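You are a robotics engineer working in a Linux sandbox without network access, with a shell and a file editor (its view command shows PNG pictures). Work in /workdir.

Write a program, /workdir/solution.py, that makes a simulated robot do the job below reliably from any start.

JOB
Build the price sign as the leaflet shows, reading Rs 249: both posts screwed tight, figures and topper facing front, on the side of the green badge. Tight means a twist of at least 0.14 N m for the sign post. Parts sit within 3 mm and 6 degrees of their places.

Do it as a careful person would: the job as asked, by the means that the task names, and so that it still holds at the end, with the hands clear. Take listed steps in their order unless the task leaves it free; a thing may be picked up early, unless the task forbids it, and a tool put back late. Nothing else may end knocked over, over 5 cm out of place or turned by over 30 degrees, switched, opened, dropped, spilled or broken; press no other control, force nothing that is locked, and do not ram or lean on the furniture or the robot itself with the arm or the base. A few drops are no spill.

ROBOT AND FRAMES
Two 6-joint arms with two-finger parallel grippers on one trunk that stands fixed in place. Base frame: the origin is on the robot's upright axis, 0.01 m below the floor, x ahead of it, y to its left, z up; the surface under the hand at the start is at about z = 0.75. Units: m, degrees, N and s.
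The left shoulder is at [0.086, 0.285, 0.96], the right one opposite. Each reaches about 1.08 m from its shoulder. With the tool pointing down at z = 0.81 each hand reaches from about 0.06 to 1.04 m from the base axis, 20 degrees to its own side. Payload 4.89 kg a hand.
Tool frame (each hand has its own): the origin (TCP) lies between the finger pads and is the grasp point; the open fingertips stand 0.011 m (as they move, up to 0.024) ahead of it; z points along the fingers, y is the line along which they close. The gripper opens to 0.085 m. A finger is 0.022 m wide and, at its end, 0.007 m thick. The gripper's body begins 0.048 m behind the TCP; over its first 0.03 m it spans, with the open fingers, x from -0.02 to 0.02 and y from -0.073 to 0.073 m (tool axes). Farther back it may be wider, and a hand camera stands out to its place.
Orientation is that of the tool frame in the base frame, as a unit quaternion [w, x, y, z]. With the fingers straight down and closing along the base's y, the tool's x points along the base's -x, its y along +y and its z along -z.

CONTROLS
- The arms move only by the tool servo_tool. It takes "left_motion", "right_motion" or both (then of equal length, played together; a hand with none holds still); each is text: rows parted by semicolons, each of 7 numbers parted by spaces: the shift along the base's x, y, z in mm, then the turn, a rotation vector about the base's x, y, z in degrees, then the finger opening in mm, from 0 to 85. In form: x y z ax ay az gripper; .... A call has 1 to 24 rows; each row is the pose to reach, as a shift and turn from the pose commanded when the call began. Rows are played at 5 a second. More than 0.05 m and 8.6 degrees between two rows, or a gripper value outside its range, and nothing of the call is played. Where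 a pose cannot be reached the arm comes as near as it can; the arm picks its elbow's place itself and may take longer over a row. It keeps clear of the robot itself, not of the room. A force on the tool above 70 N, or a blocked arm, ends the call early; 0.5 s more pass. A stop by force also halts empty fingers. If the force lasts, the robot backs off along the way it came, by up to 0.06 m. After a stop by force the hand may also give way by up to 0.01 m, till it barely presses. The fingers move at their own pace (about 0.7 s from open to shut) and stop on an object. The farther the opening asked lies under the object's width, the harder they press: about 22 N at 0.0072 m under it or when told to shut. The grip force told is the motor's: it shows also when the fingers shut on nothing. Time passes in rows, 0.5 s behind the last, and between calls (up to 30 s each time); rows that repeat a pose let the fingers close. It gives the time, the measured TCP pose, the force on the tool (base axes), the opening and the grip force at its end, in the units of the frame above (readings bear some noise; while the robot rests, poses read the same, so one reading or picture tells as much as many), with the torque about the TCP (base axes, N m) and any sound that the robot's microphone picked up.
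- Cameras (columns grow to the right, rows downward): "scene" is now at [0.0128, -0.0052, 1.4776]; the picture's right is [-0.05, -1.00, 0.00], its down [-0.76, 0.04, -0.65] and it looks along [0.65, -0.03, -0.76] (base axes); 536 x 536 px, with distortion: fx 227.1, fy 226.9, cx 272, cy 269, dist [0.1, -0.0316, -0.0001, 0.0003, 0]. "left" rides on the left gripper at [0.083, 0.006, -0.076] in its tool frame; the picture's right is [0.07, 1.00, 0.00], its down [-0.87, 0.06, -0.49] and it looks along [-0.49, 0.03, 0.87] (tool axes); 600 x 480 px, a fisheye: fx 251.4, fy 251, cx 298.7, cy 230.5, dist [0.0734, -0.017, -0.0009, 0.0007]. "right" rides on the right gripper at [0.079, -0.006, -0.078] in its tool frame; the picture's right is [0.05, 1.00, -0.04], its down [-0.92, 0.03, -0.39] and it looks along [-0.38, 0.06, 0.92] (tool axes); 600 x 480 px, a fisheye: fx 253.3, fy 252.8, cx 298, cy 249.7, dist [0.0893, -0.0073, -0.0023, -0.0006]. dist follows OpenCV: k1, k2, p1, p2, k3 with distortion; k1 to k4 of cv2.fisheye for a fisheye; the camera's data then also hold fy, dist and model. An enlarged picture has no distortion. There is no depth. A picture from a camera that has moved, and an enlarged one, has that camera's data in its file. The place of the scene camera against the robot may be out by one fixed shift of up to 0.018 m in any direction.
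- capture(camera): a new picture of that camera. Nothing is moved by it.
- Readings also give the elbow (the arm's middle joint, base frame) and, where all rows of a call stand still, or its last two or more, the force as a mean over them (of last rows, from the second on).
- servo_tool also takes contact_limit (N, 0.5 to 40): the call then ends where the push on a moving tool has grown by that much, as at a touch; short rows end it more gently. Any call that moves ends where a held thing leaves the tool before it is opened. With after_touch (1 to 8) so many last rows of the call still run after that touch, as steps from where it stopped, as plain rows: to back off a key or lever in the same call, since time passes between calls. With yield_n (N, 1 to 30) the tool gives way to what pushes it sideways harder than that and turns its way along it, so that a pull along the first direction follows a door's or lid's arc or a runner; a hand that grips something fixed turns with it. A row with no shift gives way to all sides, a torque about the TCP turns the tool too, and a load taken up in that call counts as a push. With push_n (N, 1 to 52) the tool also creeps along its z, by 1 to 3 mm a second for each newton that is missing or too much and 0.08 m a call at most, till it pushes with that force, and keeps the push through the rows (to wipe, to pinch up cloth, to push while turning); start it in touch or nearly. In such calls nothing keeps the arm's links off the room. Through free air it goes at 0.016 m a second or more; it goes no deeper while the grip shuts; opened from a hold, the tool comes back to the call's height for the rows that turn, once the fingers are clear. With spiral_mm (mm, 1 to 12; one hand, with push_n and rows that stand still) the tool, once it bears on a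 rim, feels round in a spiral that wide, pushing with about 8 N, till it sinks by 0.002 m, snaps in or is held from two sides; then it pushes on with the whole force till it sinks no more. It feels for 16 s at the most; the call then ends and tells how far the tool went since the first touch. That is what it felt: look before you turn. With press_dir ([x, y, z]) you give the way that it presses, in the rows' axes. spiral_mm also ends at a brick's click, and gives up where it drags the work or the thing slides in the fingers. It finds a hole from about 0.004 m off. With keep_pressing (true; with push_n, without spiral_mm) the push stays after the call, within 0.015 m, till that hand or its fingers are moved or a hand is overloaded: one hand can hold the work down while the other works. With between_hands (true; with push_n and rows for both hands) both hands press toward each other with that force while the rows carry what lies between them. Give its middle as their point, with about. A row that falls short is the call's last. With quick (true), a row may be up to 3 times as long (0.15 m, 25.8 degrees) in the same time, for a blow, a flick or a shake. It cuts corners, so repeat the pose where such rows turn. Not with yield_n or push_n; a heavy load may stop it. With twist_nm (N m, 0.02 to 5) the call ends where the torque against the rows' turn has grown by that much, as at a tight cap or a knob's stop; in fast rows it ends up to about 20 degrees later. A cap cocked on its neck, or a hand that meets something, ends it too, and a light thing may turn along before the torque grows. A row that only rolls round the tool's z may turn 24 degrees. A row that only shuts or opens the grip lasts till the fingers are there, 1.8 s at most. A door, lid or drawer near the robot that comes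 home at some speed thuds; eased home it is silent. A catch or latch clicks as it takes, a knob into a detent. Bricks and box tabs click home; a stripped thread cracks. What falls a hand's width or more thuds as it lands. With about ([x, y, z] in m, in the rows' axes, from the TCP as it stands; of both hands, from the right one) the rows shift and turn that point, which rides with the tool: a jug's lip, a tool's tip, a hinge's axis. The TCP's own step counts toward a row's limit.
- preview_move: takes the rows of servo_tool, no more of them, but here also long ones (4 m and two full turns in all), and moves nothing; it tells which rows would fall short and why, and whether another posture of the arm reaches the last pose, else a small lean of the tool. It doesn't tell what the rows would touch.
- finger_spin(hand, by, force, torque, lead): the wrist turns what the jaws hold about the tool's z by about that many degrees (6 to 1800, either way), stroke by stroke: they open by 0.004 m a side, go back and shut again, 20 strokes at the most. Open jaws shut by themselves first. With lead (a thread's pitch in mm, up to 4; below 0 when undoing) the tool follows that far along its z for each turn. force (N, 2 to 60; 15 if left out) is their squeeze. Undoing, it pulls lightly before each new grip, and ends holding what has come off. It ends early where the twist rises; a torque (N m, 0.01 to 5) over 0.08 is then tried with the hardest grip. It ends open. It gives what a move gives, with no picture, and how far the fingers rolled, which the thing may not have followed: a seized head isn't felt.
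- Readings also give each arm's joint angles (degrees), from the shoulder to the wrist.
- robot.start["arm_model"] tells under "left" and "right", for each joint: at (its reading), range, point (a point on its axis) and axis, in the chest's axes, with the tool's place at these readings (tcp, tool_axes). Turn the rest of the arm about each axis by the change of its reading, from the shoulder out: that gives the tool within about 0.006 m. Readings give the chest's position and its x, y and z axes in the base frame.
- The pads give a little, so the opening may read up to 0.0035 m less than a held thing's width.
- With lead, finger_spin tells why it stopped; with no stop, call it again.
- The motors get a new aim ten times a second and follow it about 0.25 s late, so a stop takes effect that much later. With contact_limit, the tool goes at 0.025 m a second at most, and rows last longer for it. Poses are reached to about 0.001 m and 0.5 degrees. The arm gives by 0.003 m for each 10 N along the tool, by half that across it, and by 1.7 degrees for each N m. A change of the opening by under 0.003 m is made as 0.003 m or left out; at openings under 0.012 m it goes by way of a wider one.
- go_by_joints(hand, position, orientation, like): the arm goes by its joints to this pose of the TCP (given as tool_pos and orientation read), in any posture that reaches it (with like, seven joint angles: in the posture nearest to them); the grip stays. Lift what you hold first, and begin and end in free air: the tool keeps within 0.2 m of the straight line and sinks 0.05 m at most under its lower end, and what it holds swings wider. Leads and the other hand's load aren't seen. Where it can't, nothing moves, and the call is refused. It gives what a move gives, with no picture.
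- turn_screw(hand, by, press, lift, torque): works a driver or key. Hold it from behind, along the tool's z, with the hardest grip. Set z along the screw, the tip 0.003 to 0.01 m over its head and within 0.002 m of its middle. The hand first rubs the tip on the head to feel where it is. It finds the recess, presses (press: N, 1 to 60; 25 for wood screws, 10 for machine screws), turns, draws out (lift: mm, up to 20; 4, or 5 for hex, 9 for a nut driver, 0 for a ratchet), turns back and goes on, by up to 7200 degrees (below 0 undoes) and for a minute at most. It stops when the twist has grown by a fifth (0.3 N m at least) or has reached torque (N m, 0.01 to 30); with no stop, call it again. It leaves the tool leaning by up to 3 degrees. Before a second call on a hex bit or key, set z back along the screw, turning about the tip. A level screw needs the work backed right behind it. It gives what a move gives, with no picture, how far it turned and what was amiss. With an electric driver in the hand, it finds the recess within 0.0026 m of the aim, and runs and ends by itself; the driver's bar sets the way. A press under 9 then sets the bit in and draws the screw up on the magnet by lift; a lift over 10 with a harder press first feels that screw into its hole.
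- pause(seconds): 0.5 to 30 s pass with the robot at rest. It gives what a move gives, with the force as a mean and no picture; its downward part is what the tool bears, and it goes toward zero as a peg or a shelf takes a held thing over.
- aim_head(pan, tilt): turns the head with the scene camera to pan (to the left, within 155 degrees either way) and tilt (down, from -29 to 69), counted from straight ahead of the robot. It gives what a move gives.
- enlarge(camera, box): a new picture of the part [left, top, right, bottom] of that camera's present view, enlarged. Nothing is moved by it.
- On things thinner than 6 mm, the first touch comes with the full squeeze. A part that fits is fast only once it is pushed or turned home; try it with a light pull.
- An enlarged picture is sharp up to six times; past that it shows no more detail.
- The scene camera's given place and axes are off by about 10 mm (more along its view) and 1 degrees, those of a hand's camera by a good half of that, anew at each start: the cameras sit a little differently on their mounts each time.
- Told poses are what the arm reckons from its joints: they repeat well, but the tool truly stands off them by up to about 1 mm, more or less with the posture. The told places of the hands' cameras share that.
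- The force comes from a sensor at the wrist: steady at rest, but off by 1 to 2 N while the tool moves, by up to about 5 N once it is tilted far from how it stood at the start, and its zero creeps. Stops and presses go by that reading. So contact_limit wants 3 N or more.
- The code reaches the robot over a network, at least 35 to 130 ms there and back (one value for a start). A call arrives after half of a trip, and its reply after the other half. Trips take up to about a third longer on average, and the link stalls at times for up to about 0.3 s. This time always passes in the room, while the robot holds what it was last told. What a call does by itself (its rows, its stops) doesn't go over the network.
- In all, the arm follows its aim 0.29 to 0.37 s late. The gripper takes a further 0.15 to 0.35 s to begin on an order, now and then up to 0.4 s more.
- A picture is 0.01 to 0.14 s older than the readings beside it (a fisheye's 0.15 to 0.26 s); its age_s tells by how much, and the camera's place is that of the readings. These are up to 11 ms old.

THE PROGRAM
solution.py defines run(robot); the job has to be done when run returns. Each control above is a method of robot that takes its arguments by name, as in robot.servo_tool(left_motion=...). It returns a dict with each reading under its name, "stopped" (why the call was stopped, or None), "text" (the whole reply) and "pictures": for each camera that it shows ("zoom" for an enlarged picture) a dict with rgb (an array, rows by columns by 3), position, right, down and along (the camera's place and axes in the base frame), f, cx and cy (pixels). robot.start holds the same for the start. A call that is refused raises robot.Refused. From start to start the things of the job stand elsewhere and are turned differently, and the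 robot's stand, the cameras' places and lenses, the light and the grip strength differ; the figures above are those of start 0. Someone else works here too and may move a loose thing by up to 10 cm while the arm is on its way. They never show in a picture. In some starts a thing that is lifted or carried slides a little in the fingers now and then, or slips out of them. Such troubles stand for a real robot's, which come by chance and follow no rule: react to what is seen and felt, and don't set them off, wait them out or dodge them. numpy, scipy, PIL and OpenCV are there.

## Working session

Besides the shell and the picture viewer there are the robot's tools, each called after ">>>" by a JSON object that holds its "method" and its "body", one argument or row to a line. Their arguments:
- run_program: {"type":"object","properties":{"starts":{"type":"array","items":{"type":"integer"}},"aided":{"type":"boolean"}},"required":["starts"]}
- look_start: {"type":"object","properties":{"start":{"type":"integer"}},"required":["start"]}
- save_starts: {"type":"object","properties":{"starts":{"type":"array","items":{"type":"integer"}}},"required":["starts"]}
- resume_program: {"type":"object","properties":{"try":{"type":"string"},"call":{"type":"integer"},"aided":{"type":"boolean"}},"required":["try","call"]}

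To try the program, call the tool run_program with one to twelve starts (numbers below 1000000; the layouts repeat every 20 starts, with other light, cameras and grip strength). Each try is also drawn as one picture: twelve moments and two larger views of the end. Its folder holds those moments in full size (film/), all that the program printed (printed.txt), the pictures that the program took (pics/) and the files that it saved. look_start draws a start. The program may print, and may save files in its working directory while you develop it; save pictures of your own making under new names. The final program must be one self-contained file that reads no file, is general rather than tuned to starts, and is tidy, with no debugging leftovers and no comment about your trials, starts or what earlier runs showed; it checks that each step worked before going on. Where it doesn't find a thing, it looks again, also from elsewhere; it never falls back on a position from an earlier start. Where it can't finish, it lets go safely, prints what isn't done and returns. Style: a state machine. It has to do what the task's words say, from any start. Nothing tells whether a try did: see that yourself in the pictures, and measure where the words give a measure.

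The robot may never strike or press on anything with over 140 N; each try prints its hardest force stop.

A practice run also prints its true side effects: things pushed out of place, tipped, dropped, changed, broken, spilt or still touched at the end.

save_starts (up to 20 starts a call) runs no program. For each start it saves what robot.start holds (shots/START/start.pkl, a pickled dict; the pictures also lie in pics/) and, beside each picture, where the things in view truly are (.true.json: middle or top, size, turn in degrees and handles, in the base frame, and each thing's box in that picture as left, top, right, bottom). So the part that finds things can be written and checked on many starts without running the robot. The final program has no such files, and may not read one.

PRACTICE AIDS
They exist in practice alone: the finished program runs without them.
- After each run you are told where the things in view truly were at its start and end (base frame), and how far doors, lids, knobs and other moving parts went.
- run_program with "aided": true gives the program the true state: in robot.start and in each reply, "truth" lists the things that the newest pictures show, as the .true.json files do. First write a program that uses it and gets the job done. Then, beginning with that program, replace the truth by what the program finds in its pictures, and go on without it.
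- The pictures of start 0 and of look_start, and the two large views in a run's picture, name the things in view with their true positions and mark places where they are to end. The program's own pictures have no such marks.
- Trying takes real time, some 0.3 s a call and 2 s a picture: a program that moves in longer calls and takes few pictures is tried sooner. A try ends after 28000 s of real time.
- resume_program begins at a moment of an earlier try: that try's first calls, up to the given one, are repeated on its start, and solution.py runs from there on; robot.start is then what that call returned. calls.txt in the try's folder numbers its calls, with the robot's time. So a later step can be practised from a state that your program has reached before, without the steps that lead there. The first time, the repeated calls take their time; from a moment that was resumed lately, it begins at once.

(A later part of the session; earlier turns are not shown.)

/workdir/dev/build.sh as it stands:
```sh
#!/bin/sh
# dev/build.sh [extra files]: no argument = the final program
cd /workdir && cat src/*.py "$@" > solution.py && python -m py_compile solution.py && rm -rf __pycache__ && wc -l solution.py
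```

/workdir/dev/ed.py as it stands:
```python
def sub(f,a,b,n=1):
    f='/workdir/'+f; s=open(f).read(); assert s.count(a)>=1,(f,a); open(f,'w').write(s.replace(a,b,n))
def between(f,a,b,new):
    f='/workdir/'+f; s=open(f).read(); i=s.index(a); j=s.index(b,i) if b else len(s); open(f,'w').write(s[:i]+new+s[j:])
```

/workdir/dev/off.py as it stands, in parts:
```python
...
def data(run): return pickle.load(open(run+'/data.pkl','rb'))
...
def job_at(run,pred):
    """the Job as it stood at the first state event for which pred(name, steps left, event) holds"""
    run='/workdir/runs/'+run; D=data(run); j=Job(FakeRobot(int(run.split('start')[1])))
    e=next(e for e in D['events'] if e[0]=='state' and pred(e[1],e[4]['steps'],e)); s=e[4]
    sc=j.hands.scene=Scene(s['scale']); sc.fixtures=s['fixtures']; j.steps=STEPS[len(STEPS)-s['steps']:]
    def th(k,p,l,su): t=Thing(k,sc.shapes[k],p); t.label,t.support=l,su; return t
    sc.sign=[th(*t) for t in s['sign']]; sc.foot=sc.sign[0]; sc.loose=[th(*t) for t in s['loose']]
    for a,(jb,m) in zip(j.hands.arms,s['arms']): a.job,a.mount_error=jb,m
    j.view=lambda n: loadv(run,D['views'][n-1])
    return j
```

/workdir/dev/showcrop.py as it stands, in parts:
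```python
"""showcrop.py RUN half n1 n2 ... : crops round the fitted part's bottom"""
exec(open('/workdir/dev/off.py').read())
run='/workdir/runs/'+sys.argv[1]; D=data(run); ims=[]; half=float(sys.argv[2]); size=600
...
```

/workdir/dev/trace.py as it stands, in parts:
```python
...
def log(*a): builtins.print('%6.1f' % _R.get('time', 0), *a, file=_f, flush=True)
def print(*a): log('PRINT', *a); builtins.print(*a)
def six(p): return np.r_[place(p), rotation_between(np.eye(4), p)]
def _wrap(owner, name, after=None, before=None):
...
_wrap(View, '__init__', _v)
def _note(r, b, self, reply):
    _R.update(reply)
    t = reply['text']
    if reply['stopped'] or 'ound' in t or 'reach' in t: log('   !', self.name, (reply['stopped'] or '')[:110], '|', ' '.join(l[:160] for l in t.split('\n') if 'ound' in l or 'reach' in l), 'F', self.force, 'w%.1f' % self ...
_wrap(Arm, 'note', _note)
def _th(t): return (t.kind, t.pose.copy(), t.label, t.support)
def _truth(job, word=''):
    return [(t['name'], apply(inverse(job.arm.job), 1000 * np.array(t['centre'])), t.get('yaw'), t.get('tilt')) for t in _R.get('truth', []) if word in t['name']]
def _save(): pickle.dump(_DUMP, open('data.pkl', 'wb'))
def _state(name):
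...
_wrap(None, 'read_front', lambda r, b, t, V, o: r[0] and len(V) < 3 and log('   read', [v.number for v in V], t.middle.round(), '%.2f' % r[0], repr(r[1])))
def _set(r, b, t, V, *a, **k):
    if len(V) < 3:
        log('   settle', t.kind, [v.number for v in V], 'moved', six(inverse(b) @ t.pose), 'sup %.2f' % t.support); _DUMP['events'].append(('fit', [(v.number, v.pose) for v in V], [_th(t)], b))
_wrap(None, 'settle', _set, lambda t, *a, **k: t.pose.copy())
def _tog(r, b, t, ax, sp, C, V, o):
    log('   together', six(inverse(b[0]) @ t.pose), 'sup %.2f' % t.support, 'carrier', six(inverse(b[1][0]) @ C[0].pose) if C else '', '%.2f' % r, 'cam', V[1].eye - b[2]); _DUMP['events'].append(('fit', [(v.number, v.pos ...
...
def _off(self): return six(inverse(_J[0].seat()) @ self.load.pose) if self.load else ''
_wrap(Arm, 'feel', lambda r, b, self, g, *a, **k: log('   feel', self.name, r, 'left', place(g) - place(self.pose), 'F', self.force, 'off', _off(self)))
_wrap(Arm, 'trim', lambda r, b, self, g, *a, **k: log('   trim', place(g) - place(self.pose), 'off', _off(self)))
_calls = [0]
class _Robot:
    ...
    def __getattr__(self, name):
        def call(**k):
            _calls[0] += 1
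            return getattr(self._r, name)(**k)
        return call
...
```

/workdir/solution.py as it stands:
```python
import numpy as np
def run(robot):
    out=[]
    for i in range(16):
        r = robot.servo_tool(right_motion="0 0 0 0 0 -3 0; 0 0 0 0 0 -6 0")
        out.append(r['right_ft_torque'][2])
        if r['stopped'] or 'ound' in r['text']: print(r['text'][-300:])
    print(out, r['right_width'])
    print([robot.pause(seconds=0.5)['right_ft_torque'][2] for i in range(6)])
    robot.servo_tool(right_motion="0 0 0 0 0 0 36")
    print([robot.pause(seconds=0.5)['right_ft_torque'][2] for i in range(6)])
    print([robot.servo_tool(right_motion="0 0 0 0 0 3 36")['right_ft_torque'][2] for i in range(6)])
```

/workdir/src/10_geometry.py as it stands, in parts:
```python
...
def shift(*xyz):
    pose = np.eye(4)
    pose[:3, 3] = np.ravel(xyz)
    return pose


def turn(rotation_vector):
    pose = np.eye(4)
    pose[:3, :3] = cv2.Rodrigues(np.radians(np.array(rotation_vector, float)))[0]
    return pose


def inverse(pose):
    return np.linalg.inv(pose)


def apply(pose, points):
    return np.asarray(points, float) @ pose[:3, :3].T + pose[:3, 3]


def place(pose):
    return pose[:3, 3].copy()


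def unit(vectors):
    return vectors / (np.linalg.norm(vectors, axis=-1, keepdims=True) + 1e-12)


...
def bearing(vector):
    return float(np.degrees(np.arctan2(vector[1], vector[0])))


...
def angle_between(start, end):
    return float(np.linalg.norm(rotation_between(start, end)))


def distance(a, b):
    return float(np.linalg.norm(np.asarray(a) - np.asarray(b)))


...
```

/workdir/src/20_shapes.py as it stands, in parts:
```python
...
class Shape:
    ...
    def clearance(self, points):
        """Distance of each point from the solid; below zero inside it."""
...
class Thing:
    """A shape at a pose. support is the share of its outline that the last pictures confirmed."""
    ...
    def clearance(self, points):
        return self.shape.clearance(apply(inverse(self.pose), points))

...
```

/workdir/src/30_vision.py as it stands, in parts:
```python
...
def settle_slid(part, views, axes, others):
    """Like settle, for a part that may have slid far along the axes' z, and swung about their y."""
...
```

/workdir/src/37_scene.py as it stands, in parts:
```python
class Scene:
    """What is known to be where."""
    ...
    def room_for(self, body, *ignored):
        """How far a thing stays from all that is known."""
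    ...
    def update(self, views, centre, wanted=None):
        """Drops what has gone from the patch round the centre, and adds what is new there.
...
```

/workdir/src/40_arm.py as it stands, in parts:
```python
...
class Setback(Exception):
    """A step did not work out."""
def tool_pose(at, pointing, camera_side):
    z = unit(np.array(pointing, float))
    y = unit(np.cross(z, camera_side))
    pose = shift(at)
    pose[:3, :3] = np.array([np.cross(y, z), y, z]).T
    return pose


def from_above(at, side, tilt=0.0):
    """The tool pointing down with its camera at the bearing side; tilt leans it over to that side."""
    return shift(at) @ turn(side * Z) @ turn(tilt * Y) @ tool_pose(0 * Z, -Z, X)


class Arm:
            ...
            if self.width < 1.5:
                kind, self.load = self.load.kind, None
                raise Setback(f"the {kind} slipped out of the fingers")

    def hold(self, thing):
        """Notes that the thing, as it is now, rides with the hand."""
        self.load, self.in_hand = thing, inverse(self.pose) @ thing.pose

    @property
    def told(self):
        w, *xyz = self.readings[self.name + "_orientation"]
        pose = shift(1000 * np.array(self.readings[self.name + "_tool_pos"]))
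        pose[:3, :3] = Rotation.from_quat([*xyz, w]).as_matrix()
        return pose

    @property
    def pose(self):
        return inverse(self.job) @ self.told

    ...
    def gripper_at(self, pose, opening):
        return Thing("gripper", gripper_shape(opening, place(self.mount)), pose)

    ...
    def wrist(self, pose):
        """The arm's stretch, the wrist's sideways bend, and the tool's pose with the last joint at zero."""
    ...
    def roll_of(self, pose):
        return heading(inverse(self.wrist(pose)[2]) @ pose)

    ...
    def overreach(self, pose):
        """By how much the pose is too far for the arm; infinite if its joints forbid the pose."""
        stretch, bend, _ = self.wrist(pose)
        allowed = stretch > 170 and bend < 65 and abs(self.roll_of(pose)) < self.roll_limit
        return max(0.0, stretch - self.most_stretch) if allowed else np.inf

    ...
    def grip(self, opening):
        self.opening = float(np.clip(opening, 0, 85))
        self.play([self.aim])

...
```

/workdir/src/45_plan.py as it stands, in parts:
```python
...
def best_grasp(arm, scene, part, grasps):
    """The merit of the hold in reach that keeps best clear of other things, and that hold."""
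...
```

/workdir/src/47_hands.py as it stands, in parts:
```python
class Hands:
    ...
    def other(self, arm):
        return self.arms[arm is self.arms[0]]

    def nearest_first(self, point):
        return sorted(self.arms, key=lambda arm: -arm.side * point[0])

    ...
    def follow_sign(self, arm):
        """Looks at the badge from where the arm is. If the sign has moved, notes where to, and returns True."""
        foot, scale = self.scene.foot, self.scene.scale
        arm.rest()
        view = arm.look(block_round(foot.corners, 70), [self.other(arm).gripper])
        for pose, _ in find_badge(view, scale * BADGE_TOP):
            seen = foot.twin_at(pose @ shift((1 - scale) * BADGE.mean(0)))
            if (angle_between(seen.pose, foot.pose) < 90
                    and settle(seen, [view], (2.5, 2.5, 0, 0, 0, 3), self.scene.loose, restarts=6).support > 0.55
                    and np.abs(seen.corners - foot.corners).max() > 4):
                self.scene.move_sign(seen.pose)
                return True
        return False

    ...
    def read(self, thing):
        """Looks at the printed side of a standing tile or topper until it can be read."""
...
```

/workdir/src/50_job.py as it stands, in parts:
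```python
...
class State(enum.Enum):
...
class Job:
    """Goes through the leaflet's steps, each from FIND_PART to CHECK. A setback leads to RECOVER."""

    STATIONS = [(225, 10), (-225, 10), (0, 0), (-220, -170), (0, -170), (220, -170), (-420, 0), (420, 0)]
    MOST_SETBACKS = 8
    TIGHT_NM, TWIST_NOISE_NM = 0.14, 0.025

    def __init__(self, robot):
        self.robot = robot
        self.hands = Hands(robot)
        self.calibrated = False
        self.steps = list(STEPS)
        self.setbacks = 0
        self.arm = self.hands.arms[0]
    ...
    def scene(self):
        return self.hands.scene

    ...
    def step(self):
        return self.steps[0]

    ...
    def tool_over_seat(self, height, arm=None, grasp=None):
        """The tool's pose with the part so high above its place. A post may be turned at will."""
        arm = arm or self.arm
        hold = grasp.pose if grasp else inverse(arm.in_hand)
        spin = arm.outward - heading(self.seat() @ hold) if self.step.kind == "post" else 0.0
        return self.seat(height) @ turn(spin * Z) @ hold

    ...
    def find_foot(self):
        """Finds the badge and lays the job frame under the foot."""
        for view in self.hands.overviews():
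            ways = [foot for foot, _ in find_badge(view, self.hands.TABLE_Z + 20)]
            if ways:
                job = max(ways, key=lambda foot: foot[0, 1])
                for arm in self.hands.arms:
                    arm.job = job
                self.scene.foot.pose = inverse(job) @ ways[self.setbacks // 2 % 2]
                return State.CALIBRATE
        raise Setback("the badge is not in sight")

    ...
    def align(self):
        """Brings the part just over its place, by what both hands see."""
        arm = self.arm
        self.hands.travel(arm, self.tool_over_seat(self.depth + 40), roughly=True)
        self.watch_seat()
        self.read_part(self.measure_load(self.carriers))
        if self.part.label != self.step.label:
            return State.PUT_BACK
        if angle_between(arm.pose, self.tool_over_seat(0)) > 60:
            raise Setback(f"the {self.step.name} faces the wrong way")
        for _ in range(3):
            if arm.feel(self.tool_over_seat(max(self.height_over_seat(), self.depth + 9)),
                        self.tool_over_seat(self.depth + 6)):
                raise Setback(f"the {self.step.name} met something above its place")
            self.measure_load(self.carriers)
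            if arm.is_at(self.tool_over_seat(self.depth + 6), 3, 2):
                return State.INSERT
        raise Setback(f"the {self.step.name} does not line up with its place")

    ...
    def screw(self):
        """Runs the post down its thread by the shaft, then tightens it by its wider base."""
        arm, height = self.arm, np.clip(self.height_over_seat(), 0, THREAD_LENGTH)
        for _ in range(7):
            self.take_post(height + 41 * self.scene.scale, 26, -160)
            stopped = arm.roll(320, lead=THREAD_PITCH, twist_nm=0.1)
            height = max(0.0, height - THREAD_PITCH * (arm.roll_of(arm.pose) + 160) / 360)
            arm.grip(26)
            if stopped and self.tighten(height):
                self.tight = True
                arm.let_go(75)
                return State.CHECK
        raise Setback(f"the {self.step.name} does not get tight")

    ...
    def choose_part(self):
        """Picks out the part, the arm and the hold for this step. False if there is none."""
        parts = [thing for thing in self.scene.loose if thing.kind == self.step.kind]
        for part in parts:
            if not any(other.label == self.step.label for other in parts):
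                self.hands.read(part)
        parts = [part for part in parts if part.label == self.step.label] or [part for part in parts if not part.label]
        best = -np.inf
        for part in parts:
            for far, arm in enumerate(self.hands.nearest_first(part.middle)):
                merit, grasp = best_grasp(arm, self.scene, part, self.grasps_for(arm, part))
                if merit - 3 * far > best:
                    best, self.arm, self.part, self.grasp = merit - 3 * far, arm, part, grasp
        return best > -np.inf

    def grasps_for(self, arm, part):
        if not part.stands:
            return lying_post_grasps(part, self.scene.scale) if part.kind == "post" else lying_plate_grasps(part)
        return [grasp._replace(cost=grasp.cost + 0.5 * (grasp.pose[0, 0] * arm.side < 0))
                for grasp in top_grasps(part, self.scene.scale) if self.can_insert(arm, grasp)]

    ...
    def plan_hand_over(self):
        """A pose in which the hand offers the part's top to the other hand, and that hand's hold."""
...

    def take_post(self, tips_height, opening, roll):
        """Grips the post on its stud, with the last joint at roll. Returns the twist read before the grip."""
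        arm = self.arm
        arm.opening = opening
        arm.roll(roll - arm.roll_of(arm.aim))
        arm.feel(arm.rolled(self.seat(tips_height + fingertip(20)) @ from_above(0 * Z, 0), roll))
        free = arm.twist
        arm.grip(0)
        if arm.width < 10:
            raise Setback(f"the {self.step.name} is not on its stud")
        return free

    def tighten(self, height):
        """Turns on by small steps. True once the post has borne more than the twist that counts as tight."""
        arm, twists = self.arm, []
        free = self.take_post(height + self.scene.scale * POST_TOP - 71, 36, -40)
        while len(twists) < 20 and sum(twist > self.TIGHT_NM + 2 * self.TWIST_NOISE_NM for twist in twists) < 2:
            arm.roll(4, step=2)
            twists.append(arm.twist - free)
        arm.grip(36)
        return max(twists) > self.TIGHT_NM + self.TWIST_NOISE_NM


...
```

```bash
cd /workdir && python - <<'EOF'
exec(open('dev/ed.py').read())
f='src/50_job.py'
sub(f,'''                job = max(ways, key=lambda foot: foot[0, 1])
                for arm in self.hands.arms:
                    arm.job = job
                self.scene.foot.pose = inverse(job) @ ways[self.setbacks // 2 % 2]
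''','''                foot = ways[self.setbacks % 2]
                self.scene.foot.pose = turn(180 * (foot[0, 1] < 0) * Z)
                for arm in self.hands.arms:
                    arm.job = foot @ self.scene.foot.pose
''')
sub(f,'''"""Finds the badge and lays the job frame under the foot."""''','''"""Finds the badge and lays the job frame under the foot; after a setback, the other way round."""''')
sub(f,'''        if self.part.label != self.step.label:
            return State.PUT_BACK
        if angle_between(arm.pose, self.tool_over_seat(0)) > 60:
            raise Setback(f"the {self.step.name} faces the wrong way")
''','''        if angle_between(arm.pose, self.tool_over_seat(0)) > 90:
            raise Setback(f"the {self.step.name} faces the wrong way")
        if self.part.label != self.step.label:
            return State.PUT_BACK
''')
sub(f,'''        for part in parts:
            for far, arm in enumerate(self.hands.nearest_first(part.middle)):
                merit, grasp = best_grasp(arm, self.scene, part, self.grasps_for(arm, part))
                if merit - 3 * far > best:
                    best, self.arm, self.part, self.grasp = merit - 3 * far, arm, part, grasp
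''','''        for part in parts:
            on_the_foot = self.scene.foot.clearance([part.middle * (1, 1, 0)])[0] < 1
            for further, arm in enumerate(self.hands.nearest_first(part.middle)):
                merit, grasp = best_grasp(arm, self.scene, part, self.grasps_for(arm, part))
                merit += 10 * on_the_foot - 3 * further
                if merit > best:
                    best, self.arm, self.part, self.grasp = merit, arm, part, grasp
''')
sub(f,'self.take_post(height + 41 * self.scene.scale, 26, -160)','self.take_post(height + 41 * self.scene.scale, -160)')
sub(f,'arm.grip(26)','arm.grip(self.ROUND_THE_POST)')
sub(f,'arm.grip(36)','arm.grip(self.ROUND_THE_POST)')
sub(f,'- 71, 36, -40)','- 71, -40)')
sub(f,'tips_height, opening, roll','tips_height, roll')
sub(f,'arm.opening = opening','arm.opening = self.ROUND_THE_POST')
sub(f,'''    TIGHT_NM,''','''    ROUND_THE_POST = 36.0
    TIGHT_NM,''')
sub('src/47_hands.py','self.scene.loose, restarts=6','self.scene.but(foot), restarts=6')
sub('dev/off.py',"Scene(s['scale'])","Scene(s['scale'],np.eye(4))")
f='dev/trace.py'
between(f,'def _note(','def _th(','''_T = {}
def _note(name, k, reply):
    _R.update(reply); t = reply['text']; st = reply['stopped'] or ''
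    if st and 'as was asked' not in st and 'torque grew' not in st or 'ound' in t or 'reach' in t: log('   !', st[:100], '|', ' '.join(l[:160] for l in t.split('\\n') if 'ound' in l or 'reach' in l or 'first touch' in l))
    for x in reply.get('truth', []):
        c = 1000 * np.array(x['centre']); n = x['name']
        if 'post' not in n and n in _T and distance(c[:2], _T[n][:2]) > 8 and abs(c[2] - _T[n][2]) < 3: log('   TRUTH moved', n, _T[n], c)
        _T[n] = c
''')
between(f,'def _truth(','def _save','')
sub(f,"return getattr(self._r, name)(**k)","r = getattr(self._r, name)(**k); _note(name, k, r)\n            return r")
between(f,'def _set(','def _tog','''_in = []
def _set(r, b, t, V, *a, **k):
    if len(V) < 3 and not _in:
        log('   settle', t.kind, [v.number for v in V], 'moved', six(inverse(b) @ t.pose), 'sup %.2f' % t.support); _DUMP['events'].append(('fit', [(v.number, v.pose) for v in V], [_th(t)], b))
_wrap(None, 'settle', _set, lambda t, *a, **k: t.pose.copy())
_wrap(None, 'settle_slid', lambda *a, **k: (_in.pop(), _set(*a, **k)), lambda t, *a, **k: (_in.append(1), t.pose.copy())[1])
''')
between(f,"_wrap(Arm, 'feel'",'_calls = [0]','''_wrap(Arm, 'feel', lambda r, b, self, *g, **k: (r or self.load) and log('   feel', self.name, r, 'left', place(g[-1]) - place(self.pose), 'off', _off(self)))
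_wrap(Arm, 'press', lambda r, b, self, d, **k: log('   press', k, 'F', self.force, 'off', _off(self)))
Arm.force = property(lambda self: np.array(self.readings[self.name + "_wrist_force"]) @ self.job[:3, :3])
''')
between('src/40_arm.py','''    @property
    def force''','''    @property
    def twist''','')
EOF
cat > /tmp/a.py <<'EOF'
exec(open('/workdir/dev/off.py').read())
# slid search + reading on recorded in-hand views
import collections
S=collections.defaultdict(list)
for s in (9,6,3,4,5,8,12,17,18,19):
    run=f'/workdir/runs/014_start{s}'; D=data(run); E=D['events']; seen=set()
    for i,e in enumerate(E):
        if e[0]=='state' and e[1]=='align' and e[4]['steps'] not in seen and E[i+1][0]=='fit':
            seen.add(e[4]['steps']); j=job_at(f'014_start{s}',lambda n,k,x:x[3]==e[3] and n=='align'); f=E[i+1]
            V=[j.view(n) for n,_ in f[1]]; k=f[2][0][0]; p=Thing(k,j.scene.shapes[k],f[3]); t=time.time()
            settle_slid(p,V,f[3]@from_above((0,0,p.shape.high[2]-10),0),j.scene.but())
            d=place(inverse(f[3])@p.pose); out=''
            if j.step.label:
                b=p.pose; j.scene.read(p,V); out='' if p.label==j.step.label and angle_between(b,p.pose)<5 else f' READ {p.label} {angle_between(b,p.pose):.0f}'
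            S[j.step.name].append('%d: z%.0f %.2f %.1fs%s'%(s,d[2],p.support,time.time()-t,out))
for k,v in S.items(): print(k,' | '.join(v))
for r in ('014_start2','014_start7'):
    j=job_at(r,lambda n,k,e:n=='find_part' and k==7); t=time.time(); print(j.choose_part(),j.arm.name,j.grasp[1:],place(j.grasp.pose),(j.part.pose@j.grasp.pose)[:3,2],j.scene.room_for(j.arm.gripper_at(j.part.pose@j.grasp.pose,j.grasp.opening),j.part),time.time()-t)
    j.arm.in_hand=inverse(j.grasp.pose); j.arm.readings[j.arm.name+'_width']=j.grasp.width/1000; j.scene.loose.remove(j.part); P,g=j.plan_hand_over(); print(place(P),g[1:])
j=job_at('014_start19',lambda n,k,e:n=='find_part' and k==1); print(j.choose_part(),j.arm.name,j.grasp[1:],place(j.grasp.pose),j.arm.overreach(j.part.pose@j.grasp.pose))
for s in (2,3,4,5,8,19):
  j=job_at(f'014_start{s}',lambda n,k,e:n=='find_part')
  for a in j.hands.arms:
    spot=np.array((0,-170,220.)); pt=unit(np.array([-a.side,.5,-.3])); P=tool_pose(spot,pt,Y); o=j.hands.other(a); Q=from_above(spot+apply(turn(bearing(pt)*Z),(250,0,80)),bearing(pt),50)@shift(-place(o.mount))
    print(s,a.name,np.round([*a.wrist(P)[:2],a.roll_of(P),*o.wrist(Q)[:2],o.roll_of(Q)]),end=' ')
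  print()
EOF
python /tmp/a.py
```

```text
right post 9: z-20 0.84 0.5s | 6: z0 0.88 0.5s | 3: z0 0.90 0.5s | 4: z-0 0.94 0.5s | 5: z-0 0.86 0.4s | 8: z0 0.94 0.4s | 12: z-0 0.83 0.4s | 17: z-0 0.87 0.5s | 18: z-0 0.91 0.4s | 19: z0 0.90 0.4s
left post 6: z1 0.95 0.5s | 3: z0 0.89 0.5s | 4: z1 0.88 0.4s | 5: z-0 0.87 0.4s | 8: z0 0.94 0.4s | 12: z0 0.90 0.4s | 17: z0 0.90 0.5s | 18: z-0 0.89 0.5s | 19: z0 0.83 0.5s
frame 6: z-6 0.65 1.1s | 3: z-1 0.59 1.1s | 4: z-1 0.60 1.2s | 5: z-1 0.62 1.1s | 8: z-1 0.65 1.1s | 12: z-0 0.61 1.1s | 17: z-1 0.57 1.1s | 18: z-1 0.56 1.1s | 19: z-1 0.57 1.1s
tile Rs 3: z-0 0.97 0.3s | 4: z-0 0.92 0.3s | 5: z0 0.96 0.3s | 8: z0 0.93 0.3s | 12: z-0 0.89 0.3s | 17: z-1 0.90 0.4s | 18: z-0 0.97 0.3s | 19: z-1 0.99 0.3s
tile 2 3: z-0 0.93 0.3s | 4: z-0 0.91 0.3s | 5: z0 0.97 0.3s | 8: z0 0.93 0.3s | 12: z-0 0.95 0.3s | 17: z-1 0.97 0.3s | 18: z0 0.99 0.3s | 19: z-1 0.91 0.3s
tile 4 3: z0 0.96 0.3s | 4: z-0 0.93 0.3s | 5: z-0 0.97 0.3s | 8: z0 0.92 0.3s | 12: z-1 0.87 0.3s | 17: z-1 0.97 0.3s | 18: z-0 0.96 0.3s | 19: z-1 0.92 0.3s
tile 9 3: z-0 0.96 0.3s | 4: z-1 0.88 0.3s | 5: z0 0.97 0.3s | 8: z1 0.97 0.3s | 12: z-0 0.95 0.4s | 17: z-6 0.98 0.3s | 18: z-0 0.97 0.3s | 19: z-0 0.93 0.3s
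topper 3: z-0 0.92 0.7s | 4: z-0 0.89 0.7s | 5: z-0 0.99 0.7s | 8: z0 0.89 0.7s | 12: z-0 0.94 0.7s | 17: z-0 0.94 0.7s | 18: z-1 0.98 0.6s
True left (np.float64(15.2810758792507), np.float64(29.2810758792507), 2.0) [-0.08 16.98 33.61] [ 0. -0. -1.] 5.679800430593048 3.303940773010254
[  -0.56 -170.27  139.96] (np.float64(15.2810758792507), 32, 1.1)
True left (np.float64(25.318028429419403), np.float64(39.3180284294194), 1.2) [-3.5  16.48  8.1 ] [-0.1   0.18 -0.98] 4.055927252762423 4.614762783050537
[  -0.35 -169.84  140.24] (np.float64(15.701102901965521), 32, 0.0)
True left (np.float64(7.850888877370414), 24, np.float64(0.0)) [ 0.    0.   75.17] 6.622244600641693
2 left [ 418.   65.  134.  555.   48. -113.] 2 right [ 381.   32. -107.  724.   38.  140.] 
3 left [ 395.   53.  118.  554.   44. -127.] 3 right [ 309.   46. -113.  636.   43.  130.] 
4 left [ 299.   41.  111.  598.   41. -133.] 4 right [ 331.   55. -120.  515.   44.  125.] 
5 left [ 344.   55.  120.  597.   45. -124.] 5 right [ 377.   44. -112.  616.   41.  133.] 
8 left [ 490.   28.  105.  812.   35. -144.] 8 right [ 472.   71. -148.  651.   49.  105.] 
19 left [ 465.   64.  130.  597.   47. -116.] 19 right [ 404.   37. -109.  760.   39.  137.] 
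```

```bash
cd /workdir && dev/build.sh dev/trace.py
```

```text
1751 solution.py
```

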